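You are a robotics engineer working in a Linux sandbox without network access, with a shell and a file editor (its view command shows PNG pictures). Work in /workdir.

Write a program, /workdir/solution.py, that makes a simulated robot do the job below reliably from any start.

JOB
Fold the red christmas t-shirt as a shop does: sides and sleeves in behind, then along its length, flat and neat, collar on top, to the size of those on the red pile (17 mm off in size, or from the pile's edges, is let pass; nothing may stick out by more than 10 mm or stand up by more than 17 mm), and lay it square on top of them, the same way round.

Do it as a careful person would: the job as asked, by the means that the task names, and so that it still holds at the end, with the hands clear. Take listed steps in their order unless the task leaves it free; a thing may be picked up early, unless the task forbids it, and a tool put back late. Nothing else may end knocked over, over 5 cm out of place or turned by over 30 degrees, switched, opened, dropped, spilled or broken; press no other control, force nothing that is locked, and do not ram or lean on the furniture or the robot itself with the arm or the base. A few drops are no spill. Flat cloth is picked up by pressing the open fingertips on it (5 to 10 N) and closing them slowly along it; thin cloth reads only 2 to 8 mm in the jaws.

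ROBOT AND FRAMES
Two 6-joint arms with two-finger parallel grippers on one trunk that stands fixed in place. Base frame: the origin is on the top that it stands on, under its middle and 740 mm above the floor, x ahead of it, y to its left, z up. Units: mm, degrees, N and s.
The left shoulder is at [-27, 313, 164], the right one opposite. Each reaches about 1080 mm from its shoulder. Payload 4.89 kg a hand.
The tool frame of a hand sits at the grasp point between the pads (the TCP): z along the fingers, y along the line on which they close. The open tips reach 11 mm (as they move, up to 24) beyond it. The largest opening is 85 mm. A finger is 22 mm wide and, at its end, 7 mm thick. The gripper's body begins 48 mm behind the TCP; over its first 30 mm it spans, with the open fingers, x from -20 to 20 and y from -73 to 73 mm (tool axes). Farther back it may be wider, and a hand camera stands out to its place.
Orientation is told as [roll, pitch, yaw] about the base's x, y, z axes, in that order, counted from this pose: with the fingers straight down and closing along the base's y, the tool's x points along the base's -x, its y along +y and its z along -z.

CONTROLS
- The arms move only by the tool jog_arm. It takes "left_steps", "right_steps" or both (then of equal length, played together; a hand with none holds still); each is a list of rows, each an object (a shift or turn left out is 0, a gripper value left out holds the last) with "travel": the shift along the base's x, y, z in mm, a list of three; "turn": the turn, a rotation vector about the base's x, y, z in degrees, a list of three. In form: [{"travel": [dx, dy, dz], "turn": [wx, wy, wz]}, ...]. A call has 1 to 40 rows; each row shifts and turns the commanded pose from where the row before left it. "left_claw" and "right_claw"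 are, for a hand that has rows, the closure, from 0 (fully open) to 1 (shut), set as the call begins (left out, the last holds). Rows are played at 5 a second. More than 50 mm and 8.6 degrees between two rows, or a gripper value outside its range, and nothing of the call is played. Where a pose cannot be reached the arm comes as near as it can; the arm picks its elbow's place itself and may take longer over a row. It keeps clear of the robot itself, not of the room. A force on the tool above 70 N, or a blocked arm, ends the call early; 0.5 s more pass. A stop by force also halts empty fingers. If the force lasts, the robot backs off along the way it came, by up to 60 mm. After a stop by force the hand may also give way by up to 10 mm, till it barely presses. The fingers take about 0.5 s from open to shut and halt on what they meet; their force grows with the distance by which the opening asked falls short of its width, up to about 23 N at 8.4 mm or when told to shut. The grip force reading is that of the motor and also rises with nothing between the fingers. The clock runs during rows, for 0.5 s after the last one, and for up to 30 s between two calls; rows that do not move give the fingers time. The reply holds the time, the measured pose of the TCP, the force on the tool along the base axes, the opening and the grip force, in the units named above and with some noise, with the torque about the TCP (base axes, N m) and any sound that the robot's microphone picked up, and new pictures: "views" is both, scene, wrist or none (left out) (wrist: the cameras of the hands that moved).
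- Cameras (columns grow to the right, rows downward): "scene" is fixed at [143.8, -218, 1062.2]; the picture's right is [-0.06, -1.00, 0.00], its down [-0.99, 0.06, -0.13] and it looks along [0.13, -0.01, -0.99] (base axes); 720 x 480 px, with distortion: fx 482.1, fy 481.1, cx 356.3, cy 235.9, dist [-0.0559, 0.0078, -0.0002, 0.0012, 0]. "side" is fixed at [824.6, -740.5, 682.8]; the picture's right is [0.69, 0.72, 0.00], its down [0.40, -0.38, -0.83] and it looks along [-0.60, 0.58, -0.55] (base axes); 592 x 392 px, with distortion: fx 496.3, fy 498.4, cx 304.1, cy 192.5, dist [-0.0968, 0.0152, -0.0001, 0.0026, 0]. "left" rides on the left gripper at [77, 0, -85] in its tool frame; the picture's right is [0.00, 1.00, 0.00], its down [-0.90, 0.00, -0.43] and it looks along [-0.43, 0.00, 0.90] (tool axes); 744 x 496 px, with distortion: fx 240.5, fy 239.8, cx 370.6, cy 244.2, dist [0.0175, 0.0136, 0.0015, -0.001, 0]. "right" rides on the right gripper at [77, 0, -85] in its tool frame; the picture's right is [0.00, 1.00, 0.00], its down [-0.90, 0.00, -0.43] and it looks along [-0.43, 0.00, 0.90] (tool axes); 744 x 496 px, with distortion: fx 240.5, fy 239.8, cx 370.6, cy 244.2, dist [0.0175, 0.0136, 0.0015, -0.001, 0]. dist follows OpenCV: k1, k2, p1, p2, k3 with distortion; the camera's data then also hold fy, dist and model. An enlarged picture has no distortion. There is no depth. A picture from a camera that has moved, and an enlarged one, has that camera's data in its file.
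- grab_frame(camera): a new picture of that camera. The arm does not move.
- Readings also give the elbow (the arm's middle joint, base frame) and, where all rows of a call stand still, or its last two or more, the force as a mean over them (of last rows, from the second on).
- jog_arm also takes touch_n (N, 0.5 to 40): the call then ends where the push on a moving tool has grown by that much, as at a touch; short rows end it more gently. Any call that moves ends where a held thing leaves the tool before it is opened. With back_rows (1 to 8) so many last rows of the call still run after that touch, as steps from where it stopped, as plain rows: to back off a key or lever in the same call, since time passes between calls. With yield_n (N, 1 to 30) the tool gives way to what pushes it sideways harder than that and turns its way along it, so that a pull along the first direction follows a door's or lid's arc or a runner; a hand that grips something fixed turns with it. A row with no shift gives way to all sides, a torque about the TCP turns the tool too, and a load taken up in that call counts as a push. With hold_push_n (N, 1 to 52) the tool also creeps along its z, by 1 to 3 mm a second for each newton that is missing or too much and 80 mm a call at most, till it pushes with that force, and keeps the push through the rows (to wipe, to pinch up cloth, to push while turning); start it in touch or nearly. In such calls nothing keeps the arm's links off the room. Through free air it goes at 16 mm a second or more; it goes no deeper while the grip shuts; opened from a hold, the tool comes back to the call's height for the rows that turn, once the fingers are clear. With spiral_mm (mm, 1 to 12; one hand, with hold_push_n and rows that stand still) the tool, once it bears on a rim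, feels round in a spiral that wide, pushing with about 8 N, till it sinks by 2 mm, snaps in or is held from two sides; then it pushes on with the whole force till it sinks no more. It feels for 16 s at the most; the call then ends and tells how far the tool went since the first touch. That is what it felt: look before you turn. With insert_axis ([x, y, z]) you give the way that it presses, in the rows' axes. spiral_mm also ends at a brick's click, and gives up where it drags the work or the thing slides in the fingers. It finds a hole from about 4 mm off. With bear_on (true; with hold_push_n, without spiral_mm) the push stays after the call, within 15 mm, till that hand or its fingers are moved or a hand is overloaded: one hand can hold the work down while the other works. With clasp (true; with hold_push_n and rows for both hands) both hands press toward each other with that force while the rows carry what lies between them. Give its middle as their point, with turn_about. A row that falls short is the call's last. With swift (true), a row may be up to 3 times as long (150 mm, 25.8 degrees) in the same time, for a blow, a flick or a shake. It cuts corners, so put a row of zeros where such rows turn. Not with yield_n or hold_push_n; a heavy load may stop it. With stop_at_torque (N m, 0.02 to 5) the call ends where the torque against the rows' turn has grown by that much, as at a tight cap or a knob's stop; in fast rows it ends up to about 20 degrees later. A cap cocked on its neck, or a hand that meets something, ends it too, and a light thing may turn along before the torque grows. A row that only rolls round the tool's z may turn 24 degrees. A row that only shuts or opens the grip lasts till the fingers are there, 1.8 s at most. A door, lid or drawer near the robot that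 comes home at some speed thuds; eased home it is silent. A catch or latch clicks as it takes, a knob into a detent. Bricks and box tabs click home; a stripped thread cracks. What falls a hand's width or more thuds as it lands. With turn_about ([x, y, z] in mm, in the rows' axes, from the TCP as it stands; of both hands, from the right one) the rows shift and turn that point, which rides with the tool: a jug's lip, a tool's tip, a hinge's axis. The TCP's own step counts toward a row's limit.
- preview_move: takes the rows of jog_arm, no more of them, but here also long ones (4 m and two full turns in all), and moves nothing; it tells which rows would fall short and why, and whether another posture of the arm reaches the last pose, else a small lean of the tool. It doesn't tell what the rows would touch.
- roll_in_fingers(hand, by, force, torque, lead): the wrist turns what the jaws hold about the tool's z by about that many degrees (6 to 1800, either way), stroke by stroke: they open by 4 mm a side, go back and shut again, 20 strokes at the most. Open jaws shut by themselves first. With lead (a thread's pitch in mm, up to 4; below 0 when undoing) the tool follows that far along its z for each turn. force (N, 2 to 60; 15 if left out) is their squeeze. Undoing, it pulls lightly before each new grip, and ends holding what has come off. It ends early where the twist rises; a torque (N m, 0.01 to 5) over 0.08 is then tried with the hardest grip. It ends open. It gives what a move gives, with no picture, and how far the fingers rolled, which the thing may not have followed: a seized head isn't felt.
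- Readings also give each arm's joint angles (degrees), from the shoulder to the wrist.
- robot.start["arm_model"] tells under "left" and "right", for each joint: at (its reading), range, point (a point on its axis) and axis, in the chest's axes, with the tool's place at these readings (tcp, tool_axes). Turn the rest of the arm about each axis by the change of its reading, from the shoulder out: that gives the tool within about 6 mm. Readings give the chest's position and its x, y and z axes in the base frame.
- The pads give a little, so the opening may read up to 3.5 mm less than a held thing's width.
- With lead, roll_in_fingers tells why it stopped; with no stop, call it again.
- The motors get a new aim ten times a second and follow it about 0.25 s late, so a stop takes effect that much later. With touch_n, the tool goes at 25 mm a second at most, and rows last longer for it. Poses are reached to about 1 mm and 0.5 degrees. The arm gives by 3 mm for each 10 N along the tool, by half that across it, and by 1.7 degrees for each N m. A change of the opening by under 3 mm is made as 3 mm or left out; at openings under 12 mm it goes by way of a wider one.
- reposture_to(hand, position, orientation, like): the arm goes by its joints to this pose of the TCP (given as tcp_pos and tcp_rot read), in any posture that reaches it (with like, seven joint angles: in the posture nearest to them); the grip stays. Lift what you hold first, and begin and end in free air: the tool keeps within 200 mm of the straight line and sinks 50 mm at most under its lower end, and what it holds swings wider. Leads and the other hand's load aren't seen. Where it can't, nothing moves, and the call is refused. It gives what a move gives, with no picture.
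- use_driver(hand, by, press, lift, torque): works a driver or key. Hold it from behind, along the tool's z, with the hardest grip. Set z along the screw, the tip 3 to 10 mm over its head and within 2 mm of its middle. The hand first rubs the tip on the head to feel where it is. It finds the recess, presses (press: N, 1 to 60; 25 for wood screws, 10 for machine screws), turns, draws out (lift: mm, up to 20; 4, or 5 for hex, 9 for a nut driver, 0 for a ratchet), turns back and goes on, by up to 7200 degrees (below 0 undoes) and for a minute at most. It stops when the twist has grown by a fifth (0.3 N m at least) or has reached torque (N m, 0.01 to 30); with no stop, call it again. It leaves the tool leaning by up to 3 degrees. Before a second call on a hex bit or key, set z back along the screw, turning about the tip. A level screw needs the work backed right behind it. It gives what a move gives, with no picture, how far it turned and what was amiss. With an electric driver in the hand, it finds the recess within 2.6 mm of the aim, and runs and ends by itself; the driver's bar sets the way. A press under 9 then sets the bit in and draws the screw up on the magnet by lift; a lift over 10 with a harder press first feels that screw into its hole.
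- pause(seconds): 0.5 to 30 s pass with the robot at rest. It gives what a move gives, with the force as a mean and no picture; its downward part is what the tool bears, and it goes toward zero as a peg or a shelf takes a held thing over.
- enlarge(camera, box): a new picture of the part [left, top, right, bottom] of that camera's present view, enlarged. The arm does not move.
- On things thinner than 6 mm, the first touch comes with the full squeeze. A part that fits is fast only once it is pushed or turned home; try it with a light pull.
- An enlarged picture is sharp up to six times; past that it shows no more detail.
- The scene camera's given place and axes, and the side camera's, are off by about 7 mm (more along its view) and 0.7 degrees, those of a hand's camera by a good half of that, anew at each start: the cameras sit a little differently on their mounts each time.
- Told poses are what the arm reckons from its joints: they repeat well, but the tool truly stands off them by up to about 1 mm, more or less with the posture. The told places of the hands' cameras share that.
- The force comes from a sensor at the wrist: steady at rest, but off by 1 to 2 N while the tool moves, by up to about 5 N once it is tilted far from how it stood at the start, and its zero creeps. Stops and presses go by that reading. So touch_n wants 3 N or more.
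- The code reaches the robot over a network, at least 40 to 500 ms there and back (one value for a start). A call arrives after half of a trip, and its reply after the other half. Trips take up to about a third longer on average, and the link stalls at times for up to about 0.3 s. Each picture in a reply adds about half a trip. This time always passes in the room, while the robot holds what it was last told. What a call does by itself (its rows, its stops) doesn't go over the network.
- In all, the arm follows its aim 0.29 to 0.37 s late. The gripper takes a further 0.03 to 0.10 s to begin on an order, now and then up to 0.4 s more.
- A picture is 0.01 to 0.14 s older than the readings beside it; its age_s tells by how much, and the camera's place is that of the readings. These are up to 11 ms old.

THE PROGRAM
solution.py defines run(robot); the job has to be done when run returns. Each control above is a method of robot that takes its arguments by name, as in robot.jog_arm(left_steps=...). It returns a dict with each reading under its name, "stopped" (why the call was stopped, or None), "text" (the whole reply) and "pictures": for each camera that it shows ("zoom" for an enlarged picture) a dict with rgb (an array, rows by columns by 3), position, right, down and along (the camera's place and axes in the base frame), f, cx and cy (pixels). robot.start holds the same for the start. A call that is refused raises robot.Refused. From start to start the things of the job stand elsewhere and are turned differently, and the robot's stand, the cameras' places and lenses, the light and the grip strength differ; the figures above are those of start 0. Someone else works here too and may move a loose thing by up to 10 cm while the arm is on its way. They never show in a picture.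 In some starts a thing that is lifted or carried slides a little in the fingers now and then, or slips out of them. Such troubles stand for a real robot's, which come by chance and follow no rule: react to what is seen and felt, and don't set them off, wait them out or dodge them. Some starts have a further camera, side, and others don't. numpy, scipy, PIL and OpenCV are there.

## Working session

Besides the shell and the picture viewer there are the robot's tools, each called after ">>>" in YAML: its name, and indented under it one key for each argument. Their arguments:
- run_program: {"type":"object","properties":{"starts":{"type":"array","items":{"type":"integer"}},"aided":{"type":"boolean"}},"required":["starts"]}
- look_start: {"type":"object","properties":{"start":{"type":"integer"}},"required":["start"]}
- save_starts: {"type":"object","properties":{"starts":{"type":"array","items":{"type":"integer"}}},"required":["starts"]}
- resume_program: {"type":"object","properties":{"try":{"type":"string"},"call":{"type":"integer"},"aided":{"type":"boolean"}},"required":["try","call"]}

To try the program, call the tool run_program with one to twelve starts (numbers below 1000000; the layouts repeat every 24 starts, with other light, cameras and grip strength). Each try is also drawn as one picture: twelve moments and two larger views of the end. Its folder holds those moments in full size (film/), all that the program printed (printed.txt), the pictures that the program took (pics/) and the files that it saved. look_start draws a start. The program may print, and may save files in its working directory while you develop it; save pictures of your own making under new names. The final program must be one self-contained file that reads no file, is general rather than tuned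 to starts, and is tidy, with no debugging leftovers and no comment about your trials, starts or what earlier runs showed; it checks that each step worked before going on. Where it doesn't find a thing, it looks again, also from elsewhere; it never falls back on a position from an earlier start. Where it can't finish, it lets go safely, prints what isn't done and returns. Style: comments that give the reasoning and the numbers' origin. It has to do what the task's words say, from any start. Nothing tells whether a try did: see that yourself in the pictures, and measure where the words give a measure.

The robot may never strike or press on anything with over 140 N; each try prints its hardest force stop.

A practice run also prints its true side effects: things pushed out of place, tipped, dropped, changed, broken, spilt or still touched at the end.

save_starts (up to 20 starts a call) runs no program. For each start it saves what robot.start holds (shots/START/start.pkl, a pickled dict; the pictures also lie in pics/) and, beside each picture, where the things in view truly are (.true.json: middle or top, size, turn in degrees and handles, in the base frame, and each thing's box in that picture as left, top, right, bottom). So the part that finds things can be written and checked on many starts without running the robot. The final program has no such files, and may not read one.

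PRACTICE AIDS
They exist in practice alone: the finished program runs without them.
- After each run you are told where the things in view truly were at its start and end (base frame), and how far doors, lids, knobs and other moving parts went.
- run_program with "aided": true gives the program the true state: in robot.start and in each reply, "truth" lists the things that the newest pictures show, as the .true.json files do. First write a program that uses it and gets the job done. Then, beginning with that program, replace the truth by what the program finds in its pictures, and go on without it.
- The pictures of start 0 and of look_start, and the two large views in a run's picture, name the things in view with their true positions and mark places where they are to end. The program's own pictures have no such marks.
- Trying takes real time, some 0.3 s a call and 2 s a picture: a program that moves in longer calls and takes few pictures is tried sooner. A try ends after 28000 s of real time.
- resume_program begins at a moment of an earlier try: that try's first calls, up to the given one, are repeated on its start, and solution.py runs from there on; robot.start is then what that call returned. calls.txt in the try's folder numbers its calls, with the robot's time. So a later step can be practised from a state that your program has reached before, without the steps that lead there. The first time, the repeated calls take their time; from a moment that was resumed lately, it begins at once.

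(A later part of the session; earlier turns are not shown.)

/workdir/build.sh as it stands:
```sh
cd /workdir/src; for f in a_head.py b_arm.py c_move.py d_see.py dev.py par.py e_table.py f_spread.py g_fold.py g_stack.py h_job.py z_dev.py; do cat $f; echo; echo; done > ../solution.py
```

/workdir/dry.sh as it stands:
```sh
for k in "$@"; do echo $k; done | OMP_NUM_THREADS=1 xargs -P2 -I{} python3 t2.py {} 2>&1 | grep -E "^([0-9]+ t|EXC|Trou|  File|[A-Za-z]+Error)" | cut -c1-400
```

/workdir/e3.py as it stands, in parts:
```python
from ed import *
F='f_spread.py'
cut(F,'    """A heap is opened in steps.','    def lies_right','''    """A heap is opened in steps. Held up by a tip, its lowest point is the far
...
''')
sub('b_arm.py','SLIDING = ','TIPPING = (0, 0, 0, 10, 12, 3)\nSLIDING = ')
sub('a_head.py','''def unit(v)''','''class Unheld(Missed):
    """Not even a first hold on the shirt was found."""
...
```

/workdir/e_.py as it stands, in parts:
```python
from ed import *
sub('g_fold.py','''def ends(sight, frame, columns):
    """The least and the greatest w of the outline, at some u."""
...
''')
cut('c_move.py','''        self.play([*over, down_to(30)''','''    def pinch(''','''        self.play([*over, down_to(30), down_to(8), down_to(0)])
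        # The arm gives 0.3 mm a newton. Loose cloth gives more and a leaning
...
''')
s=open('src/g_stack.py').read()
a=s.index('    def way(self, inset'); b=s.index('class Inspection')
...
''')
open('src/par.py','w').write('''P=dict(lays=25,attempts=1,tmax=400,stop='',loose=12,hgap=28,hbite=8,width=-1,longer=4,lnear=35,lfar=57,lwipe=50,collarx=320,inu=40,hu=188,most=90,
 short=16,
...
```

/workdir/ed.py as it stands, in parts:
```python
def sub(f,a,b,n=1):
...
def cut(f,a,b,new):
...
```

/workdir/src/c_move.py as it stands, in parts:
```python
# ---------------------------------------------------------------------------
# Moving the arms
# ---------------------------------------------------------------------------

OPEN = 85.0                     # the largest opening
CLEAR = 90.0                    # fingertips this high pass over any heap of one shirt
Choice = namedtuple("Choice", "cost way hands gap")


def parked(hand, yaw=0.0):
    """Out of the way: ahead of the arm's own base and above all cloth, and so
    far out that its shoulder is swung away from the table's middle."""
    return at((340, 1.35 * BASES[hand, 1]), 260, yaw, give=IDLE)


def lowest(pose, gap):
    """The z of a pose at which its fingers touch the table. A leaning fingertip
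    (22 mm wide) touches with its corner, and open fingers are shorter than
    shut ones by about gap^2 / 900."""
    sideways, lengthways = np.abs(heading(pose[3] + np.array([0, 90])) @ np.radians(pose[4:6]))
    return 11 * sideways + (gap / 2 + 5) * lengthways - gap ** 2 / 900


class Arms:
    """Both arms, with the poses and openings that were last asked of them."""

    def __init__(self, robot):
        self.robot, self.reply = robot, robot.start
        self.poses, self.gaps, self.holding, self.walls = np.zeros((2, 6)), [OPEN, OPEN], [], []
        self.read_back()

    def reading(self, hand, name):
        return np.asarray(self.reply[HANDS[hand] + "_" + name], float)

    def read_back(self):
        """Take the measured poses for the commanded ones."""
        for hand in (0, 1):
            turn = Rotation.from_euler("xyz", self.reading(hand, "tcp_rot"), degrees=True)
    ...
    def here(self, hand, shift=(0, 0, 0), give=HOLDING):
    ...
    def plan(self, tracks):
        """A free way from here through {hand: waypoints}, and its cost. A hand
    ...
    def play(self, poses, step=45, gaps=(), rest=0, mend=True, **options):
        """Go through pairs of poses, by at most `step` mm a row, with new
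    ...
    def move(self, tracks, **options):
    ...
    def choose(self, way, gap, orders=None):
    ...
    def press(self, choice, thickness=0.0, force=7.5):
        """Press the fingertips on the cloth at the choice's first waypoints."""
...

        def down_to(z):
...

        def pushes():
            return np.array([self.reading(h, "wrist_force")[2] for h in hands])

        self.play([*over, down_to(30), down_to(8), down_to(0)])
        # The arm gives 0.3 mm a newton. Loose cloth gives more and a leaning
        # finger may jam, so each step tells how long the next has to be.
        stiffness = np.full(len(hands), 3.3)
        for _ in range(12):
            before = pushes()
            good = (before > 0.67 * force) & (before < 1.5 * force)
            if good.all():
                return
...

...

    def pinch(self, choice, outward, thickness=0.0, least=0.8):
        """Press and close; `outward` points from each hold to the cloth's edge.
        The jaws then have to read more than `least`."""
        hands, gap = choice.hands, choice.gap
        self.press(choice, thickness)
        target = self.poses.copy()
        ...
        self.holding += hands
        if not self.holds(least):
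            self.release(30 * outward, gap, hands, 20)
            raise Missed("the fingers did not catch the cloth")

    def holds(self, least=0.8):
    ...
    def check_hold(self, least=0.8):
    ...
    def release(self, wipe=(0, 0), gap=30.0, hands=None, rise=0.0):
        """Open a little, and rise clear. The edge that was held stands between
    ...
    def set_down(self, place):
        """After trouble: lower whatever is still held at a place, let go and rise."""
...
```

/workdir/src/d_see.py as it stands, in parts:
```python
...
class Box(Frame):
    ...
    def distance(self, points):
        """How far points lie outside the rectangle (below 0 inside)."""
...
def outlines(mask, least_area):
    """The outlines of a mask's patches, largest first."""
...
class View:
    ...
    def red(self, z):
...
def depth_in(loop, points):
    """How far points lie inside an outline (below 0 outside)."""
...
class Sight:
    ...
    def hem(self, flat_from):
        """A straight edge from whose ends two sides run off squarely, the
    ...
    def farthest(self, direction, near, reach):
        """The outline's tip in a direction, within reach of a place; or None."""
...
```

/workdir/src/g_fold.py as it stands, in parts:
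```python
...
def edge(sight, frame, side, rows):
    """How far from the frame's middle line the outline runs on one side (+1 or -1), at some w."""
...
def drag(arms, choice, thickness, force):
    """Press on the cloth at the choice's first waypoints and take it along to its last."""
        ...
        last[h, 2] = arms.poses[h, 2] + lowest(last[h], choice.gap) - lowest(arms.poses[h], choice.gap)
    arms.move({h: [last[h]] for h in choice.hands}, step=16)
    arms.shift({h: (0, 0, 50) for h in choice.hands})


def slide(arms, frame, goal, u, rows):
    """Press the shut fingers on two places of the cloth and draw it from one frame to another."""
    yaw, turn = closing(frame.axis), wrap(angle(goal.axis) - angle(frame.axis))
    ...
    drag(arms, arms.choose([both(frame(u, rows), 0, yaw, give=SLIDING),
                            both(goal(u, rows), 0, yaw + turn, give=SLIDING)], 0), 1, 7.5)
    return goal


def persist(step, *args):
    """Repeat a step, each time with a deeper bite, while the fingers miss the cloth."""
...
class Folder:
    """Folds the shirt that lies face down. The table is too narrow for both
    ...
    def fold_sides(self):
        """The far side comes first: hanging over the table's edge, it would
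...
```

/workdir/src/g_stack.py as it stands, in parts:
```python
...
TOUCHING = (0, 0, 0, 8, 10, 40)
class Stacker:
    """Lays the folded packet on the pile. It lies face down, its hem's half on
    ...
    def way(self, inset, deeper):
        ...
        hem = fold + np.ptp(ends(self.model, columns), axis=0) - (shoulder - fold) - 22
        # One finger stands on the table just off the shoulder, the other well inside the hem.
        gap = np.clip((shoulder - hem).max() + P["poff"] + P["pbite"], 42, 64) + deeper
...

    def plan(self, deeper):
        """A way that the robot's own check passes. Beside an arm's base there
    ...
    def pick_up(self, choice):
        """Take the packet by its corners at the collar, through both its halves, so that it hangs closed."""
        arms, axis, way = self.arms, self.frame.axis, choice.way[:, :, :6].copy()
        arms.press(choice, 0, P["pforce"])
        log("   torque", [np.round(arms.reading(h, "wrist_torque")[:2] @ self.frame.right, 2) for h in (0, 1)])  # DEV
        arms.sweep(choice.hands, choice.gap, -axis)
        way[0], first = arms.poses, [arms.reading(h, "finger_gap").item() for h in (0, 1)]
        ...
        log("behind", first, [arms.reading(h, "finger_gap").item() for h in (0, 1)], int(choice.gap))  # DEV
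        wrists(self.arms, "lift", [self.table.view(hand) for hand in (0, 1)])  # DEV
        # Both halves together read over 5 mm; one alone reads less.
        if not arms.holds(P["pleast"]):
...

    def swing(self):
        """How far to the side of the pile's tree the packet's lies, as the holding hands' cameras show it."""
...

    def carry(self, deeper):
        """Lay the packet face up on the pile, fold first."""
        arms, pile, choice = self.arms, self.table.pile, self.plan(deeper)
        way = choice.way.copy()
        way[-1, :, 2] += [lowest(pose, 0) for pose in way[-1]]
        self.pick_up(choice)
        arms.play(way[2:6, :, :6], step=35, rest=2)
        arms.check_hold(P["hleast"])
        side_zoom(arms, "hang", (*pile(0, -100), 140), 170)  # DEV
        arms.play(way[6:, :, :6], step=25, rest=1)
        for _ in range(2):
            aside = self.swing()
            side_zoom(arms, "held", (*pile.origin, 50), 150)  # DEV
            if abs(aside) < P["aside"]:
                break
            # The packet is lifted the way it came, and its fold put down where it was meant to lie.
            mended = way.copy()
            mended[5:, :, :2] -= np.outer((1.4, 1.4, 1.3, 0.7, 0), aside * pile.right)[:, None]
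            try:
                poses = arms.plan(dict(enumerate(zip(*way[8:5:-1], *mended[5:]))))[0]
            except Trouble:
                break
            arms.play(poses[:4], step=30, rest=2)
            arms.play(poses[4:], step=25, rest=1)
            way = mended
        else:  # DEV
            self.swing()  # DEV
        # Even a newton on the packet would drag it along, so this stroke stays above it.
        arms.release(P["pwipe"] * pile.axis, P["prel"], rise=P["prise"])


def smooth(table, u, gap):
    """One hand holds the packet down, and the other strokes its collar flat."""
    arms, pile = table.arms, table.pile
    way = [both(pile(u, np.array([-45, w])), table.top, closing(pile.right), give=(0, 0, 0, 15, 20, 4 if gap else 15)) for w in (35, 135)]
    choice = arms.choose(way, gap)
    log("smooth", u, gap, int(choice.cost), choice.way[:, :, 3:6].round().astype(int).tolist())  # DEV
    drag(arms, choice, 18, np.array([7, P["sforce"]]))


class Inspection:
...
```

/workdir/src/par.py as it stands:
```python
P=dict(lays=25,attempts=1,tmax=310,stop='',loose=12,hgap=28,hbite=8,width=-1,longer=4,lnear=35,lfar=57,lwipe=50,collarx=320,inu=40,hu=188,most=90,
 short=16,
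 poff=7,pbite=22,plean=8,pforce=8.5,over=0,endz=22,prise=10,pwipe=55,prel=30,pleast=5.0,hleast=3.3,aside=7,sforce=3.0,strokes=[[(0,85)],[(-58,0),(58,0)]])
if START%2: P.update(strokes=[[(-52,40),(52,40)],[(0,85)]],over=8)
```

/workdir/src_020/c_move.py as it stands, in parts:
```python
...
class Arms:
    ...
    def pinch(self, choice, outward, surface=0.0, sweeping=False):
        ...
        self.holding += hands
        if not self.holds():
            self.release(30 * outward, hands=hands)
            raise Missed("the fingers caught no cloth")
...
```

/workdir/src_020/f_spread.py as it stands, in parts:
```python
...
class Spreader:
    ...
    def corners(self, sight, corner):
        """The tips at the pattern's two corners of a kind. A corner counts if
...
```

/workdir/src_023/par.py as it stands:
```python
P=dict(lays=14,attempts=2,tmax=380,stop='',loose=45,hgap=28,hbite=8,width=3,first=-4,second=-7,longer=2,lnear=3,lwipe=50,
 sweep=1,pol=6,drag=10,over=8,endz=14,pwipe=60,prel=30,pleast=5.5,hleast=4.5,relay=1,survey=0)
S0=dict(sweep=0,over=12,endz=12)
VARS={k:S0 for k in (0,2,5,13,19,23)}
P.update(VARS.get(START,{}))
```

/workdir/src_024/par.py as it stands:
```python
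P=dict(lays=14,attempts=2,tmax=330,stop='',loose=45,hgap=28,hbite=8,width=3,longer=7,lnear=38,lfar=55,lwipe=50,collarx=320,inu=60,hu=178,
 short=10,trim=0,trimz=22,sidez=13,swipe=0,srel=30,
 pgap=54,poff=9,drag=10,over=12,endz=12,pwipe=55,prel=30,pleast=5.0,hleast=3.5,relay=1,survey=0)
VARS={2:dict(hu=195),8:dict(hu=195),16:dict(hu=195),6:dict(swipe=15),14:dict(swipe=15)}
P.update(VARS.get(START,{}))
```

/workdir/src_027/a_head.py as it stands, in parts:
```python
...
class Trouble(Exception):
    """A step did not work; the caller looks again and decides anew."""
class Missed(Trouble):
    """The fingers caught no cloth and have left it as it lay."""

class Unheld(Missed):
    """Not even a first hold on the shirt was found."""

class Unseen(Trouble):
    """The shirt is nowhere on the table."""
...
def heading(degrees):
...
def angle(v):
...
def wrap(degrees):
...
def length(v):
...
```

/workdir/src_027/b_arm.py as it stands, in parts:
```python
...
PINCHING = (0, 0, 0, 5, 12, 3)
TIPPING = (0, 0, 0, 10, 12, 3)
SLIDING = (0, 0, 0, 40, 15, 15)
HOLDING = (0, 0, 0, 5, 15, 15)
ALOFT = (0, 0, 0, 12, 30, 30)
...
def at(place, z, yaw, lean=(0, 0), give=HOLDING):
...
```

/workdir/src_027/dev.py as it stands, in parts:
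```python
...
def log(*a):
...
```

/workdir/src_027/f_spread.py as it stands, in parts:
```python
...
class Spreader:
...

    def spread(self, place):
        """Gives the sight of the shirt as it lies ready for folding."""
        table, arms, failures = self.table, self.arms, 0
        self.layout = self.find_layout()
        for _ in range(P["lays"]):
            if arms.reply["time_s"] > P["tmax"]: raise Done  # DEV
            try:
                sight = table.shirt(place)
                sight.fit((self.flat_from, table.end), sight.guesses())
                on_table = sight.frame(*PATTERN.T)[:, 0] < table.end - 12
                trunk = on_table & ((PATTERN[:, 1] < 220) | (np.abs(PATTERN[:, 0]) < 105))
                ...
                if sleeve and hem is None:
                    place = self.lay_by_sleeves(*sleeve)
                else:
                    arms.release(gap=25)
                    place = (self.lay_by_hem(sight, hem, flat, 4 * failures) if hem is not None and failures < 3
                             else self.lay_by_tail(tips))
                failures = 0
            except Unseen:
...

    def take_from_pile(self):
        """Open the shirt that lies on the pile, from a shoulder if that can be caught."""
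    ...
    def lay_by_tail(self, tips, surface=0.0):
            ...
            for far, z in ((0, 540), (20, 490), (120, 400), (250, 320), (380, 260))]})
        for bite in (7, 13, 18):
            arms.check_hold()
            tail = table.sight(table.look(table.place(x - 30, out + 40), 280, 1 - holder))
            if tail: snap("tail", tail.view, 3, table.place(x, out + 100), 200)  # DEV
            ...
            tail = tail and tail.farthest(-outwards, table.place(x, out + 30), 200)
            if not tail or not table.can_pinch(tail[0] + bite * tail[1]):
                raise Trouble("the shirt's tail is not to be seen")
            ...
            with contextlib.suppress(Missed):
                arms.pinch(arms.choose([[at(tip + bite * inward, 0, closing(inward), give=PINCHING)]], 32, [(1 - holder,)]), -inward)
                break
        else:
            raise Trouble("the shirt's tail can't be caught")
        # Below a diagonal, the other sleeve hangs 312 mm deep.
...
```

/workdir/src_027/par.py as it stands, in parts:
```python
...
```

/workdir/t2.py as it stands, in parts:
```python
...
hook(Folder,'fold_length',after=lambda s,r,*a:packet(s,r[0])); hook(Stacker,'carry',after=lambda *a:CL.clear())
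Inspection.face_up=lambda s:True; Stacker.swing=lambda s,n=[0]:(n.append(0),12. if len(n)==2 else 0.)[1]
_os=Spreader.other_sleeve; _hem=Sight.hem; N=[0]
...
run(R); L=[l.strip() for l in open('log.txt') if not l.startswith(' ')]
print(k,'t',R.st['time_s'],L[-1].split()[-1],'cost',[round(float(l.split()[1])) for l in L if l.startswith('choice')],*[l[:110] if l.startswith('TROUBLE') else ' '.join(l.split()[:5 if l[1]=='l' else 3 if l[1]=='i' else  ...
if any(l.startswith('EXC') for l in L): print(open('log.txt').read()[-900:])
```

```bash
cd /workdir && cp -r src src_028 && cat ed.py && cat > e14.py <<'E'
from ed import *
# ---- carry
cut('g_stack.py','        # One finger stands on the table just off','    def plan(self, deeper):','''        # One finger stands on the table 7 mm off the shoulder, the other 22 mm inside the hem.
        gap = np.clip((shoulder - hem).max() + 7 + 22, 58, 66) + deeper
        held = shoulder + 7 - gap
        log("   holds", fold, shoulder, hem, float(gap))  # DEV
        turn, yaw = wrap(angle(-pile.axis) - angle(frame.axis)), closing(frame.axis)
        top, back = table.top + 7, -pile.size[1] / 2
        way = [both(frame(columns, held + gap / 2), 0, yaw, 8 * frame.axis, PINCHING)]
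        way += [both(frame(columns, w), z, yaw, give=give) for w, z, give in (
            (held - 30, 75, HOLDING), (held - 75, 150, ALOFT), (held - 120, top + 200, ALOFT))]
        way += [both(spanning((frame(0, 60) + pile(0, back - 25)) / 2, angle(frame.right) + turn / 2, np.ptp(columns)),
                     top + 200, yaw + turn / 2, give=ALOFT)]
        # The packet hangs about 150 mm deep. Its fold is let down behind the pile's
        # edge, and the hands draw it taut over that edge. Where the collar goes towards
        # the robot, the wrists lean back and swing the packet forwards, so they start farther back.
        early = 35 * max(-pile.axis[0], 0)
        way += [both(pile(-1.03 * columns, held - held.mean() + back + w), top + z, yaw + turn, give=give)
                for w, z, give in ((-18 - early, 195, ALOFT), (-14 - early, 138, TOUCHING), (26 - early / 2, 120, TOUCHING),
                                   (76, 80, ALOFT), (P["endw"], 22, HOLDING))]
        return way, gap

''')
sub('g_stack.py','''        arms.press(choice, 0, P["pforce"])
''','''        arms.press(choice, 0, 8.5)
        # A torque about the fingertips tells that the outer one has not yet come down on the table.
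        for _ in range(2):
            target, high = arms.poses.copy(), [arms.reading(h, "wrist_torque")[:2] @ self.frame.right < -0.05 for h in (0, 1)]
            log("   torque", [np.round(arms.reading(h, "wrist_torque")[:2] @ self.frame.right, 2) for h in (0, 1)])  # DEV
            if not any(high):
                break
            target[high, 4:] += 3 * axis
            arms.play([target])
''')
sub('g_stack.py','''        log("   torque", [np.round(arms.reading(h, "wrist_torque")[:2] @ self.frame.right, 2) for h in (0, 1)])  # DEV
        arms.sweep''','''        arms.sweep''')
sub('g_stack.py','''        wrists(self.arms, "lift", [self.table.view(hand) for hand in (0, 1)])  # DEV
''','')
s=open('src/g_stack.py').read(); s=s[:s.index('    def swing(self):')]+'''    def carry(self, deeper):
        """Lay the packet face up on the pile, fold first."""
        arms, pile, choice = self.arms, self.table.pile, self.plan(deeper)
        way = choice.way.copy()
        way[-1, :, 2] += [lowest(pose, 0) for pose in way[-1]]
        self.pick_up(choice)
        arms.play(way[2:5, :, :6], step=35)
        arms.check_hold(P["hleast"])
        # Wrists that lean across the packet swing its fold aside, by about 1.3 mm a degree.
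        pinches = heading(way[7, :, 3])
        aside = P["aside"] * np.mean((pinches @ pile.right) * (pinches * way[7, :, 4:6]).sum(1))
        log("aside", float(aside))  # DEV
        mended = way[5:].copy()
        mended[..., :2] += np.outer((1, 1, 1, 0.5, 0), aside * pile.right)[:, None]
        poses = way[5:, :, :6]
        with contextlib.suppress(Trouble):
            poses = arms.plan(dict(enumerate(zip(*mended))))[0]
        arms.play(poses[:1], step=35, rest=2)
        arms.check_hold(P["hleast"])
        arms.play(poses[1:], step=25, rest=1)
        side_zoom(arms, "held", (*pile.origin, 50), 150)  # DEV
        # The held edges stand between the jaws; a stroke just above the packet lays them down.
        arms.release(55 * pile.axis, 30, rise=10)


class Inspection:
    """How the shirt lies on the pile, as seen from straight above."""

    def __init__(self, table):
        pile, z = table.pile, table.top + 14
        view = table.look(pile.origin + (10, 0), 300)
        loops = outlines(view.red(z), 3000)
        if not loops:
            raise Trouble("the pile is not to be seen")
        self.outline = max(loops, key=lambda loop: depth_in(loop, pile.origin))
        local = pile.local(self.outline)
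        self.excess = np.r_[-local.min(0), local.max(0)] - np.tile(pile.size / 2, 2)
        # Behind a packet that lies too far forward, the pile's own tree may show too.
        trees = [pile.local(tree) for tree in view.trees(table.top + 22) if pile.distance(tree) < 30]
        self.tree = max(trees, key=lambda tree: tree[1], default=None)
        self.off = None if self.tree is None else self.tree - (0, P["treew"])
        log("inspect", self.excess, np.array(trees), self.off)  # DEV
        snap("final", view, z, pile.origin, 160, [pile.corners(4)])  # DEV
        log_truth(table)  # DEV
        save_final(table, view)  # DEV

    def good(self):
        return self.off is not None and length(self.off) < 12 and self.excess.max() < 14


def square_up(table):
    """Turning the packet over has left its upper half short and the collar
    curled. Open fingertips draw that half into place; gives the last Inspection."""
    arms, pile = table.arms, table.pile
    for count in itertools.count():
        seen = Inspection(table)
        if seen.off is None or count == P["drags"]:
            return seen
        u, w = seen.off
        # Cloth follows only a pull, so it is taken at the end towards which it has to go.
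        if w < -20 or (w < -5 and abs(u) < 6):
            start, shift, turn = (0, seen.tree[1] + 105), (0, -w), 0
        elif abs(u) > 6 or w > 10:
            start, shift, turn = seen.tree - (0, 15), (-P["gain"] * u, -w * (w > 0)), -P["turn"] * u
        else:
            return seen
        log("drag", np.array(start, float), np.array(shift, float))  # DEV
        way = [[at(pile(*place), table.top, closing(pile.right) + yaw, give=(0, 0, 0, 10, 20, 3))]
               for place, yaw in ((start, 0), (np.add(start, shift), turn))]
        with contextlib.suppress(Trouble):
            drag(arms, arms.choose(way, OPEN), 20, 3.0)
'''
open('src/g_stack.py','w').write(s)

# ---- press, drag, slide
sub('c_move.py','''        def pushes():
            return np.array([self.reading(h, "wrist_force")[2] for h in hands])

        self.play([*over, down_to(30), down_to(8), down_to(0)])
''','''        def pushes():
            return np.array([self.reading(h, "wrist_force")[2] for h in hands]) - zero

        # The sensor's zero shifts with the lean, which matters to a light press.
        way, zero = [*over, down_to(30), down_to(8), down_to(0)], 0
        if force < 5:
            self.play(way[:-2], rest=1)
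            way, zero = way[-2:], pushes()
        self.play(way)
''')
sub('c_move.py','''            good = (before > 0.67 * force) & (before < 1.5 * force)
''','''            deepest = self.poses[hands, 2] < down_to(-thickness - 4)[hands, 2]
            good = ((before > 0.67 * force) | deepest) & (before < 1.5 * force)
''')
sub('c_move.py','def pinch(self, choice, outward, thickness=0.0, least=0.8):','def pinch(self, choice, outward, thickness=0.0, force=7.5):')
sub('c_move.py','''from each hold to the cloth's edge.
        The jaws then have to read more than `least`."""''','''from each hold to the cloth's edge."""''')
sub('c_move.py','self.press(choice, thickness)','self.press(choice, thickness, force)')
sub('c_move.py','''        if not self.holds(least):
            self.release(30''','''        if not self.holds():
            self.release(30''')
sub('g_fold.py','''    arms.move({h: [last[h]] for h in choice.hands}, step=16)
    arms.shift({h: (0, 0, 50) for h in choice.hands})
''','''    try:
        arms.move({h: [last[h]] for h in choice.hands}, step=16)
    finally:
        arms.shift({h: (0, 0, 50) for h in choice.hands})
''')
sub('g_fold.py','Press the shut fingers on two places','Press the fingertips on two places')
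sub('g_fold.py','give=SLIDING)], 0), 1, 7.5)','give=SLIDING)], 22), 1, 6.0)')
sub('b_arm.py','SLIDING = (0, 0, 0, 40, 15, 15)','SLIDING = (0, 0, 0, 40, 15, 8)')

# ---- spreader
sub('f_spread.py','''    def spread(self, place):
        """Gives the sight of the shirt as it lies ready for folding."""
        table, arms, failures = self.table, self.arms, 0
        self.layout = self.find_layout()
''','''    def spread(self, place, chest=None):
        """Gives the sight of the shirt as it lies ready for folding. It lies
        near `place`, or folded on the pile with its chest at `chest`."""
        table, arms, failures, by_hem = self.table, self.arms, 0, 0
        self.layout = self.find_layout()
''')
sub('f_spread.py','''            try:
                sight = table.shirt(place)
''','''            try:
                if chest is not None:
                    top, chest = chest, None
                    place = self.take_from_pile(top)
                    if P["stop"] == "taken": table.shirt(place); log_truth(table); raise Done  # DEV
                sight = table.shirt(place)
''')
sub('f_spread.py','''                    place = self.lay_by_sleeves(*sleeve)
                else:
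                    arms.release(gap=25)
                    place = (self.lay_by_hem(sight, hem, flat, 4 * failures) if hem is not None and failures < 3
                             else self.lay_by_tail(tips))
''','''                    place, by_hem = self.lay_by_sleeves(*sleeve), 0
                # Where laying it by the hem leads nowhere, that edge is folded over or is no hem.
                elif hem is not None and failures < 3 and by_hem < 2 + flat:
                    arms.release(gap=25)
                    place, by_hem = self.lay_by_hem(sight, hem, flat, 4 * failures), by_hem + 1
                else:
                    arms.release(gap=25)
                    place, by_hem = self.lay_by_tail(tips), 0
''')
sub('f_spread.py','''                arms.release(gap=25)
                place = self.take_from_pile()
''','''                arms.release(gap=25)
                chest = table.pile(0, 50)
''')
cut('f_spread.py','    def take_from_pile(self):','        for bite in (7, 13, 18):','''    def take_from_pile(self, chest):
        """Open the shirt that lies on the pile. A light, narrow pinch takes only its upper half."""
        pile = self.table.pile
        tips = [(chest + u * pile.right + w * pile.axis, -pile.axis) for u, w in ((-48, 20), (48, 20), (0, -20), (0, -90))]
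        return self.lay_by_tail(tips, self.table.top + 16, 26, 4.0)

    def lay_by_tail(self, tips, surface=0.0, gap=40, force=7.5):
        """Hang the shirt from one tip, trail it over the table, and take its tail too."""
        table, arms = self.table, self.arms
        holder, outwards = int(table.side < 0), table.place(0, 1)
        x, out = min(380, table.end - 100, table.wall - 180), table.border + 120
        for tip, inward in tips:
            with contextlib.suppress(Trouble):
                choice = arms.choose([[at(tip + 12 * inward, surface + z, closing(inward), give=give)]
                                      for z, give in ((0, TIPPING), (130, ALOFT))], gap, [(holder,)])
                log("tip", tip, inward)  # DEV
                arms.pinch(choice, -inward, 2, force)
                break
        else:
            raise Missed("no tip of the shirt can be caught")
        yaw = 90 if arms.poses[holder, 3] > 0 else -90

        def find_tail():
            arms.check_hold()
            sight = table.sight(table.look(table.place(x - 30, out + 40), 280, 1 - holder))
            if sight: snap("tail", sight.view, 3, table.place(x, out + 100), 200)  # DEV
            # Nearer to the holding hand the cloth is in the air.
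            return sight and sight.farthest(-outwards, table.place(x, out + 30), 200)

        # The shirt's longest diagonal is 525 mm; held elsewhere or still folded, it hangs
        # shorter. The tail is dragged a little, so that corners of different reach come apart.
        for share, lift in ((1.0, 130 + 5 * surface), (0.68, 0)):
            arms.move({holder: [arms.here(holder, (0, 0, lift), ALOFT)] + [
                at(table.place(x, out + share * far), share * z, yaw, give=ALOFT)
                for far, z in ((0, 540), (20, 490), (120, 400), (250, 320), (380, 260))]})
            tail = find_tail()
            if tail:
                break
''')
cut('f_spread.py','''            arms.check_hold()
            tail = table.sight(table.look(''','            if not tail or not table.can_pinch','')
sub('f_spread.py','''[(1 - holder,)]), -inward)
                break
''','''[(1 - holder,)]), -inward)
                break
            tail = find_tail()
''')
cut('a_head.py','class Unheld(Missed):','class Unseen(Trouble):','')
open('src/h_job.py','w').write('''# ---------------------------------------------------------------------------
# The job
# ---------------------------------------------------------------------------

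def attempt(table, spreader, place, chest):
    """Spread, fold and stack the shirt once. Gives how it then lies on the pile."""
    folder = Folder(table, spreader.spread(place, chest))
    stacker = Stacker(table, *persist(folder.fold_length, folder.fold_sides()))
    table.measure_pile()
    persist(stacker.lay)
    seen = square_up(table)
    side_zoom(table.arms, "final", (*table.pile.origin, 50), 150)  # DEV
    return seen


def run(robot):
    arms = Arms(robot)
    table = Table(arms)
    save_table(table)  # DEV
    spreader = Spreader(table)
    place, chest = table.place(260, 110), None
    for _ in range(P["attempts"]):
        try:
            seen = attempt(table, spreader, place, chest)
            log("RESULT", seen.good())  # DEV
            if seen.good():
                return
            print("The shirt does not lie square on the pile; folding it anew.")
            chest = table.pile(0, 50) if seen.tree is None else table.pile(*seen.tree + (0, 105))
            if P["attempts"] == 2: P["stop"], P["tmax"] = "taken", 9999  # DEV
        except Trouble as why:
            print("Trouble:", why)
            log("TROUBLE", why, traceback.extract_tb(why.__traceback__)[1:][-4:])  # DEV
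            if P["attempts"] == 2: return  # DEV
            place, chest = table.resting_place(), None
            arms.set_down(place)
''')
open('src/par.py','w').write('''P=dict(lays=25,attempts=2,tmax=310,stop='',loose=12,hgap=28,hbite=8,width=-1,longer=16,lnear=41,lfar=57,lwipe=50,collarx=320,inu=40,hu=188,most=90,
 short=16,
 pleast=5.0,hleast=3.3,aside=1.3,endw=120,treew=-52,drags=5,gain=1.2,turn=0.4)
''')
E
python3 e14.py && grep -n "Unheld\|least=" src/*.py | head; sed -i 's/; Stacker.swing=.*$//; s/^Inspection.face_up=lambda s:True$//' t2.py && tail -14 t2.py | cut -c1-200
```

```text
def sub(f,a,b,n=1):
    f='src/'+f if not f.endswith('t2.py') else f
    s=open(f).read(); assert s.count(a)>=1,(f,a); open(f,'w').write(s.replace(a,b) if n==0 else s.replace(a,b,n))
def cut(f,a,b,new):
    f='src/'+f; s=open(f).read(); i=s.index(a); j=s.index(b,i) if b else len(s); open(f,'w').write(s[:i]+new+s[j:])
src/c_move.py:246:    def holds(self, least=0.8):
src/c_move.py:250:    def check_hold(self, least=0.8):
src/par.py:3: pleast=5.0,hleast=3.3,aside=1.3,endw=120,treew=-52,drags=5,gain=1.2,turn=0.4)
def os_(s,sight):
    if not s.arms.holding: return None
    N[0]=1; k=s.arms.holding[0]; return sight.farthest(unit([1,.3*(2*k-1)]),sight.middle,400)
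def hem_(s,f): return _hem(s,f) if N[0]==2 else None
Spreader.other_sleeve=os_; Sight.hem=hem_
def sl(*a): N[0]=2
hook(Spreader,'lay_by_sleeves',after=sl)
Inspection.good=lambda s:False
_job=job
def job(t,s,p):
    r=_job(t,s,p); return True
run(R); L=[l.strip() for l in open('log.txt') if not l.startswith(' ')]
print(k,'t',R.st['time_s'],L[-1].split()[-1],'cost',[round(float(l.split()[1])) for l in L if l.startswith('choice')],*[l[:110] if l.startswith('TROUBLE') else ' '.join(l.split()[:5 if l[1]=='l' else 
if any(l.startswith('EXC') for l in L): print(open('log.txt').read()[-900:])
```

```bash
cd /workdir && python3 - <<'E'
s=open('t2.py').read()
i=s.index('Inspection.good=lambda'); j=s.index('run(R);')
s=s[:i]+'''TR=[(15,-105),(15,-58),(-15,-52),(0,-52)]
def insp(s,r,t):
    s.tree=np.array(TR.pop(0) if TR else (0,-52),float); s.off=s.tree-(0,-52)
hook(Inspection,'__init__',after=insp); Inspection.good=lambda s:True
'''+s[j:]
s=s.replace("if l.startswith('carry')],*[' '.join(l.split()[1:4]) for l in L if l.startswith('smooth')]","if l.startswith(('carry','aside'))]")
open('t2.py','w').write(s)
E
sh build.sh; cat dry.sh | sed 's/"^(\[0-9\]+ t|/"^(    carry|[0-9]+ t|/' > d2.sh && mv d2.sh dry.sh; time sh dry.sh 0 3 5 8 10 11 13 14 16 18 22 9 6 1
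```

```text
3 t 296.8 29.7 cost [0, 0, 0, 17, 3, 0, 3, 1, 2, 2]
0 t 319.7 32.4 cost [2, 0, 0, 16, 2, 0, 3, 1, 4, 3]
5 t 275.9 26.9 cost [0, 0, 0, 8, 2, 1, 4, 4]
8 t 286.8 28.1 cost [4, 0, 0, 8, 2, 2, 1, 0]
10 t 324.0 24.0 cost [1, 0, 0, 12, 0, 0, 2, 1, 2, 1]
11 t 279.6 21.6 cost [0, 0, 0, 8, 2, 1, 2, 2]
14 t 289.1 20.3 cost [0, 0, 0, 6, 2, 0, 4, 3]
13 t 318.9 26.3 cost [0, 0, 0, 21, 1, 0, 5, 2, 1, 1, 1]
16 t 291.4 21.1 cost [0, 0, 0, 6, 2, 0, 4, 2]
18 t 345.7 27.0 cost [33, 0, 0, 11, 0, 0, 2, 2, 1, 0]
22 t 294.5 25.1 cost [1, 0, 0, 8, 2, 3, 0, 0]
9 t 318.9 24.5 cost [1, 0, 0, 10, 0, 0, 3, 3, 2, 1]
6 t 291.2 21.2 cost [0, 0, 0, 12, 0, 0, 3, 1, 0, 0]
1 t 297.6 24.5 cost [2, 0, 0, 19, 4, 0, 3, 1, 0, 0]
real	3m10.908s
user	5m57.502s
sys	0m6.013s
```

```bash
cd /workdir && for k in 0 3 5 8 10 11 13 14 16 18 22 9 6 1; do echo $k $(grep -hE "^(carry|aside)" /tmp/f_start$k/log.txt | sed 's/, /,/g') $(grep -c preview /tmp/f_start$k/log.txt); done
```

```text
0 carry 19 14 54 [[1,-8],[0,-8]] [[-14,-28],[-12,-15]] [[-27,-29],[-19,-17]] [[-41,-17],[-42,-22]] [[-38,-11],[-37,-20]] aside -29.9 0
3 carry 19 14 20 [[1,-8],[0,-8]] [[-11,-23],[-6,-4]] [[-15,-28],[-8,0]] [[-30,-25],[-10,0]] [[-28,-22],[-12,0]] aside -14.9 0
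5 carry 19 14 82 [[-9,-6],[10,-6]] [[-18,52],[-28,64]] [[-11,43],[-16,52]] [[-9,31],[-14,40]] [[-7,23],[-11,30]] aside -18.5 0
8 carry 19 14 21 [[-9,-8],[10,-8]] [[-2,1],[-6,-28]] [[-3,1],[-9,-30]] [[-8,2],[-21,-35]] [[-10,2],[-28,-33]] aside -7.9 0
10 carry 19 14 144 [[-9,-8],[10,-8]] [[10,54],[-44,-18]] [[7,52],[-35,-14]] [[6,46],[-40,-21]] [[5,41],[-37,-23]] aside -12.4 0
11 carry 19 14 36 [[-10,-8],[10,-8]] [[-1,15],[-13,-36]] [[-1,14],[-18,-40]] [[-4,14],[-33,-43]] [[-6,15],[-36,-38]] aside -12.7 0
13 carry 19 14 35 [[-1,-7],[19,-7]] [[-5,8],[-17,-31]] [[-6,8],[-20,-35]] [[-5,10],[-33,-37]] [[-4,10],[-33,-32]] aside -16.7 0
14 carry 19 14 114 [[-10,-8],[9,-8]] [[-26,58],[-38,71]] [[-17,46],[-21,62]] [[-15,33],[-14,49]] [[-12,23],[-10,36]] aside -25.6 0
16 carry 19 14 144 [[-11,-8],[10,-8]] [[-23,1],[-41,31]] [[-12,0],[-26,32]] [[-9,-5],[-19,26]] [[-6,-8],[-12,21]] aside -24.8 0
18 carry 19 14 24 [[-7,-6],[13,-8]] [[1,11],[-9,-17]] [[-1,10],[-12,-18]] [[-4,10],[-26,-19]] [[-8,10],[-32,-20]] aside -8.8 0
22 carry 19 14 19 [[-10,-9],[10,-7]] [[-2,3],[-4,-25]] [[-3,2],[-7,-27]] [[-8,2],[-18,-32]] [[-11,1],[-28,-32]] aside -7.0 0
9 carry 19 14 28 [[-9,-8],[10,-8]] [[-4,12],[-9,-25]] [[-6,12],[-13,-27]] [[-10,13],[-31,-30]] [[-13,13],[-37,-29]] aside -12.2 0
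6 carry 19 14 1 [[1,-8],[-1,-8]] [[-1,-2],[-1,-3]] [[-1,-3],[-1,-3]] [[-3,-3],[-1,-4]] [[-6,-4],[-1,-5]] aside -1.18 0
1 carry 19 14 9 [[5,-8],[-4,-8]] [[-2,-22],[-2,3]] [[-3,-25],[-2,3]] [[-8,-30],[-4,3]] [[-10,-30],[-4,3]] aside -3.3 0
```

```bash
cd /workdir && sed -i 's/aside=1.3/aside=1.0/' src/par.py && sh build.sh && python3 -m pyflakes solution.py 2>/dev/null | head
```

```text
(no output)
```

>>> run_program:
  starts: [72,73,74,75,77,79,80,82,83,86,88,91]
  aided: true

```text
start 72: the program ran to its end; ended at 556 s after 305 calls; force stops 0; side effects: xmas tee is still touched; picture: runs/029_start72/film.png
truly, at the start (base frame, mm): red christmas t-shirt middle [228.0, -137.0, 26.0], its own corners (two of the hem, then the upper outer ends) [[211.0, -130.0, 1.0], [241.0, -189.0, 1.0], [260.0, -227.0, 5.0], [167.0, -60.0, 1.0]], the middle of its top edge [221.0, -252.0, 1.0], 24% lying open
truly, at the end (base frame, mm): red christmas t-shirt middle [226.0, -155.0, 17.0], its own corners (two of the hem, then the upper outer ends) [[267.0, -23.0, 2.0], [227.0, 57.0, 12.0], [200.0, -177.0, 1.0], [222.0, -256.0, 1.0]], the middle of its top edge [201.0, -286.0, 8.0], 28% lying open
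The shirt does not lie square on the pile; folding it anew.

start 73: the program ran to its end; ended at 549 s after 323 calls; force stops 0; side effects: xmas tee is still touched; picture: runs/029_start73/film.png
truly, at the start (base frame, mm): red christmas t-shirt middle [124.0, -143.0, 26.0], its own corners (two of the hem, then the upper outer ends) [[105.0, -142.0, 1.0], [155.0, -186.0, 1.0], [187.0, -214.0, 5.0], [39.0, -93.0, 1.0]], the middle of its top edge [160.0, -252.0, 1.0], 24% lying open; folded red t-shirt middle [194.0, 184.0, 31.0], turned 114.0 degrees; folded red t-shirt middle [186.0, 177.0, 10.0], turned 111.0 degrees
truly, at the end (base frame, mm): red christmas t-shirt middle [237.0, -185.0, 17.0], its own corners (two of the hem, then the upper outer ends) [[235.0, -46.0, 2.0], [239.0, 5.0, 12.0], [183.0, -213.0, 1.0], [236.0, -303.0, 1.0]], the middle of its top edge [209.0, -311.0, 5.0], 26% lying open
The shirt does not lie square on the pile; folding it anew.

start 74: the program ran to its end; ended at 518 s after 349 calls; force stops 0; side effects: xmas tee is still touched; picture: runs/029_start74/film.png
truly, at the start (base frame, mm): red christmas t-shirt middle [160.0, -120.0, 26.0], its own corners (two of the hem, then the upper outer ends) [[141.0, -122.0, 1.0], [196.0, -160.0, 1.0], [231.0, -183.0, 5.0], [69.0, -82.0, 1.0]], the middle of its top edge [209.0, -225.0, 1.0], 24% lying open; folded red t-shirt middle [264.0, 175.0, 31.0], turned 86.0 degrees; folded red t-shirt middle [254.0, 176.0, 10.0], turned 83.0 degrees
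truly, at the end (base frame, mm): red christmas t-shirt middle [234.0, -164.0, 14.0], its own corners (two of the hem, then the upper outer ends) [[332.0, -45.0, 2.0], [254.0, 55.0, 2.0], [249.0, -156.0, 1.0], [283.0, -316.0, 2.0]], the middle of its top edge [207.0, -306.0, 2.0], 36% lying open
The shirt does not lie square on the pile; folding it anew.

start 75: the program ran to its end; ended at 319 s after 193 calls; force stops 0; side effects: none; picture: runs/029_start75/film.png
truly, at the start (base frame, mm): red christmas t-shirt middle [191.0, -65.0, 26.0], its own corners (two of the hem, then the upper outer ends) [[175.0, -55.0, 1.0], [197.0, -118.0, 1.0], [212.0, -157.0, 5.0], [140.0, 20.0, 1.0]], the middle of its top edge [170.0, -178.0, 1.0], 24% lying open
truly, at the end (base frame, mm): red christmas t-shirt middle [274.0, -175.0, 11.0], its own corners (two of the hem, then the upper outer ends) [[207.0, 13.0, 26.0], [338.0, 39.0, 11.0], [349.0, -258.0, 3.0], [218.0, -282.0, 26.0]], the middle of its top edge [306.0, -349.0, 2.0], 55% lying open; folded red t-shirt middle [154.0, 201.0, 31.0], turned 117.0 degrees; folded red t-shirt middle [147.0, 197.0, 10.0], turned 115.0 degrees

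start 77: the program ran to its end; ended at 492 s after 351 calls; force stops 0; side effects: xmas tee is still touched; picture: runs/029_start77/film.png
truly, at the start (base frame, mm): red christmas t-shirt middle [250.0, 126.0, 26.0], its own corners (two of the hem, then the upper outer ends) [[265.0, 114.0, 1.0], [252.0, 180.0, 1.0], [244.0, 221.0, 5.0], [288.0, 35.0, 1.0]], the middle of its top edge [289.0, 235.0, 1.0], 24% lying open; folded red t-shirt middle [209.0, -223.0, 31.0], turned -64.0 degrees; folded red t-shirt middle [216.0, -218.0, 10.0], turned -66.0 degrees
truly, at the end (base frame, mm): red christmas t-shirt middle [289.0, 158.0, 14.0], its own corners (two of the hem, then the upper outer ends) [[356.0, 73.0, 2.0], [197.0, -6.0, 25.0], [446.0, 135.0, 4.0], [293.0, 299.0, 6.0]], the middle of its top edge [312.0, 269.0, 34.0], 42% lying open; folded red t-shirt middle [216.0, -218.0, 10.0], turned -66.0 degrees; folded red t-shirt middle [210.0, -223.0, 31.0], turned -64.0 degrees
The shirt does not lie square on the pile; folding it anew.

start 79: the program ran to its end; ended at 327 s after 200 calls; force stops 0; side effects: none; picture: runs/029_start79/film.png
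truly, at the start (base frame, mm): red christmas t-shirt middle [176.0, -181.0, 26.0], its own corners (two of the hem, then the upper outer ends) [[158.0, -178.0, 1.0], [201.0, -229.0, 1.0], [228.0, -261.0, 5.0], [99.0, -120.0, 1.0]], the middle of its top edge [196.0, -295.0, 1.0], 24% lying open; folded red t-shirt middle [218.0, 152.0, 31.0], turned 65.0 degrees; folded red t-shirt middle [209.0, 148.0, 10.0], turned 62.0 degrees
truly, at the end (base frame, mm): red christmas t-shirt middle [265.0, -150.0, 10.0], its own corners (two of the hem, then the upper outer ends) [[169.0, -310.0, 2.0], [426.0, -328.0, 21.0], [441.0, -13.0, 7.0], [147.0, -67.0, 45.0]], the middle of its top edge [230.0, -139.0, 11.0], 59% lying open; folded red t-shirt middle [218.0, 152.0, 31.0], turned 65.0 degrees; folded red t-shirt middle [209.0, 148.0, 10.0], turned 62.0 degrees
Trying again: the fingers did not catch the cloth

start 80: the program ran to its end; ended at 398 s after 289 calls; force stops 0; side effects: none; picture: runs/029_start80/film.png
truly, at the start (base frame, mm): red christmas t-shirt middle [227.0, 110.0, 26.0], its own corners (two of the hem, then the upper outer ends) [[243.0, 100.0, 1.0], [221.0, 163.0, 1.0], [206.0, 202.0, 5.0], [278.0, 25.0, 1.0]], the middle of its top edge [248.0, 223.0, 1.0], 24% lying open
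truly, at the end (base frame, mm): red christmas t-shirt middle [134.0, -206.0, 56.0], its own corners (two of the hem, then the upper outer ends) [[219.0, -168.0, 49.0], [208.0, -241.0, 56.0], [184.0, -216.0, 57.0], [153.0, -179.0, 61.0]], the middle of its top edge [243.0, -222.0, 43.0], 26% lying open; folded red t-shirt middle [145.0, -207.0, 31.0], turned -95.0 degrees; folded red t-shirt middle [155.0, -209.0, 10.0], turned -98.0 degrees
Trying again: the fingers caught only one half of the packet

start 82: the program ran to its end; ended at 338 s after 197 calls; force stops 1, the hardest at 70 N; side effects: none; picture: runs/029_start82/film.png
truly, at the start (base frame, mm): red christmas t-shirt middle [186.0, 91.0, 26.0], its own corners (two of the hem, then the upper outer ends) [[204.0, 85.0, 1.0], [167.0, 141.0, 1.0], [144.0, 176.0, 5.0], [255.0, 21.0, 1.0]], the middle of its top edge [180.0, 206.0, 1.0], 24% lying open
truly, at the end (base frame, mm): red christmas t-shirt middle [415.0, 130.0, 12.0], its own corners (two of the hem, then the upper outer ends) [[455.0, 213.0, 16.0], [398.0, 217.0, 20.0], [409.0, 192.0, 13.0], [460.0, 175.0, 9.0]], the middle of its top edge [411.0, 249.0, 2.0], 27% lying open; folded red t-shirt middle [125.0, -200.0, 10.0], turned -66.0 degrees; folded red t-shirt middle [119.0, -204.0, 31.0], turned -63.0 degrees
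Trouble: a move ended early: stopped in row 2 (left hand): the held thing left the tool; the commanded pose is now the measured one

start 83: the program ran to its end; ended at 446 s after 304 calls; force stops 0; side effects: none; picture: runs/029_start83/film.png
truly, at the start (base frame, mm): red christmas t-shirt middle [206.0, 66.0, 26.0], its own corners (two of the hem, then the upper outer ends) [[220.0, 53.0, 1.0], [211.0, 120.0, 1.0], [205.0, 161.0, 5.0], [238.0, -27.0, 1.0]], the middle of its top edge [251.0, 172.0, 1.0], 24% lying open; folded red t-shirt middle [197.0, -207.0, 31.0], turned -83.0 degrees; folded red t-shirt middle [209.0, -198.0, 10.0], turned -86.0 degrees
truly, at the end (base frame, mm): red christmas t-shirt middle [183.0, -201.0, 57.0], its own corners (two of the hem, then the upper outer ends) [[267.0, -164.0, 51.0], [259.0, -215.0, 47.0], [217.0, -211.0, 67.0], [210.0, -153.0, 51.0]], the middle of its top edge [292.0, -206.0, 43.0], 25% lying open; folded red t-shirt middle [197.0, -207.0, 31.0], turned -83.0 degrees; folded red t-shirt middle [209.0, -198.0, 10.0], turned -86.0 degrees

start 86: the program ran to its end; ended at 470 s after 307 calls; force stops 0; side effects: xmas tee is still touched; picture: runs/029_start86/film.png
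truly, at the start (base frame, mm): red christmas t-shirt middle [238.0, 142.0, 26.0], its own corners (two of the hem, then the upper outer ends) [[257.0, 142.0, 1.0], [204.0, 183.0, 1.0], [170.0, 208.0, 5.0], [327.0, 99.0, 1.0]], the middle of its top edge [194.0, 248.0, 1.0], 24% lying open; folded red t-shirt middle [251.0, -272.0, 31.0], turned -74.0 degrees; folded red t-shirt middle [261.0, -261.0, 10.0], turned -76.0 degrees
truly, at the end (base frame, mm): red christmas t-shirt middle [271.0, 91.0, 13.0], its own corners (two of the hem, then the upper outer ends) [[345.0, -18.0, 14.0], [175.0, -103.0, 20.0], [413.0, 88.0, 10.0], [270.0, 202.0, 1.0]], the middle of its top edge [282.0, 233.0, 19.0], 43% lying open; folded red t-shirt middle [261.0, -261.0, 10.0], turned -76.0 degrees; folded red t-shirt middle [252.0, -272.0, 31.0], turned -74.0 degrees
The shirt does not lie square on the pile; folding it anew.

start 88: the program ran to its end; ended at 322 s after 168 calls; force stops 0; side effects: none; picture: runs/029_start88/film.png
truly, at the start (base frame, mm): red christmas t-shirt middle [257.0, 42.0, 26.0], its own corners (two of the hem, then the upper outer ends) [[276.0, 43.0, 1.0], [222.0, 82.0, 1.0], [187.0, 106.0, 5.0], [347.0, 2.0, 1.0]], the middle of its top edge [210.0, 147.0, 1.0], 24% lying open; folded red t-shirt middle [267.0, -276.0, 31.0], turned -99.0 degrees; folded red t-shirt middle [277.0, -279.0, 10.0], turned -101.0 degrees
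truly, at the end (base frame, mm): red christmas t-shirt middle [279.0, 106.0, 8.0], its own corners (two of the hem, then the upper outer ends) [[467.0, 76.0, 2.0], [290.0, 284.0, 6.0], [320.0, 292.0, 1.0], [192.0, -106.0, 26.0]], the middle of its top edge [353.0, 42.0, 2.0], 49% lying open; folded red t-shirt middle [277.0, -279.0, 10.0], turned -101.0 degrees; folded red t-shirt middle [267.0, -276.0, 31.0], turned -99.0 degrees
Trying again: the fingers did not catch the cloth

start 91: the program ran to its end; ended at 577 s after 380 calls; force stops 0; side effects: xmas tee is still touched; picture: runs/029_start91/film.png
truly, at the start (base frame, mm): red christmas t-shirt middle [165.0, -84.0, 26.0], its own corners (two of the hem, then the upper outer ends) [[148.0, -74.0, 1.0], [172.0, -137.0, 1.0], [187.0, -176.0, 5.0], [112.0, 0.0, 1.0]], the middle of its top edge [146.0, -197.0, 1.0], 24% lying open; folded red t-shirt middle [297.0, 217.0, 31.0], turned 88.0 degrees; folded red t-shirt middle [287.0, 216.0, 10.0], turned 85.0 degrees
truly, at the end (base frame, mm): red christmas t-shirt middle [220.0, -130.0, 12.0], its own corners (two of the hem, then the upper outer ends) [[344.0, 8.0, 2.0], [180.0, 76.0, 31.0], [257.0, -115.0, 1.0], [299.0, -323.0, 12.0]], the middle of its top edge [162.0, -248.0, 34.0], 40% lying open
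Trying again: the fingers did not catch the cloth
The shirt does not lie square on the pile; folding it anew.
```

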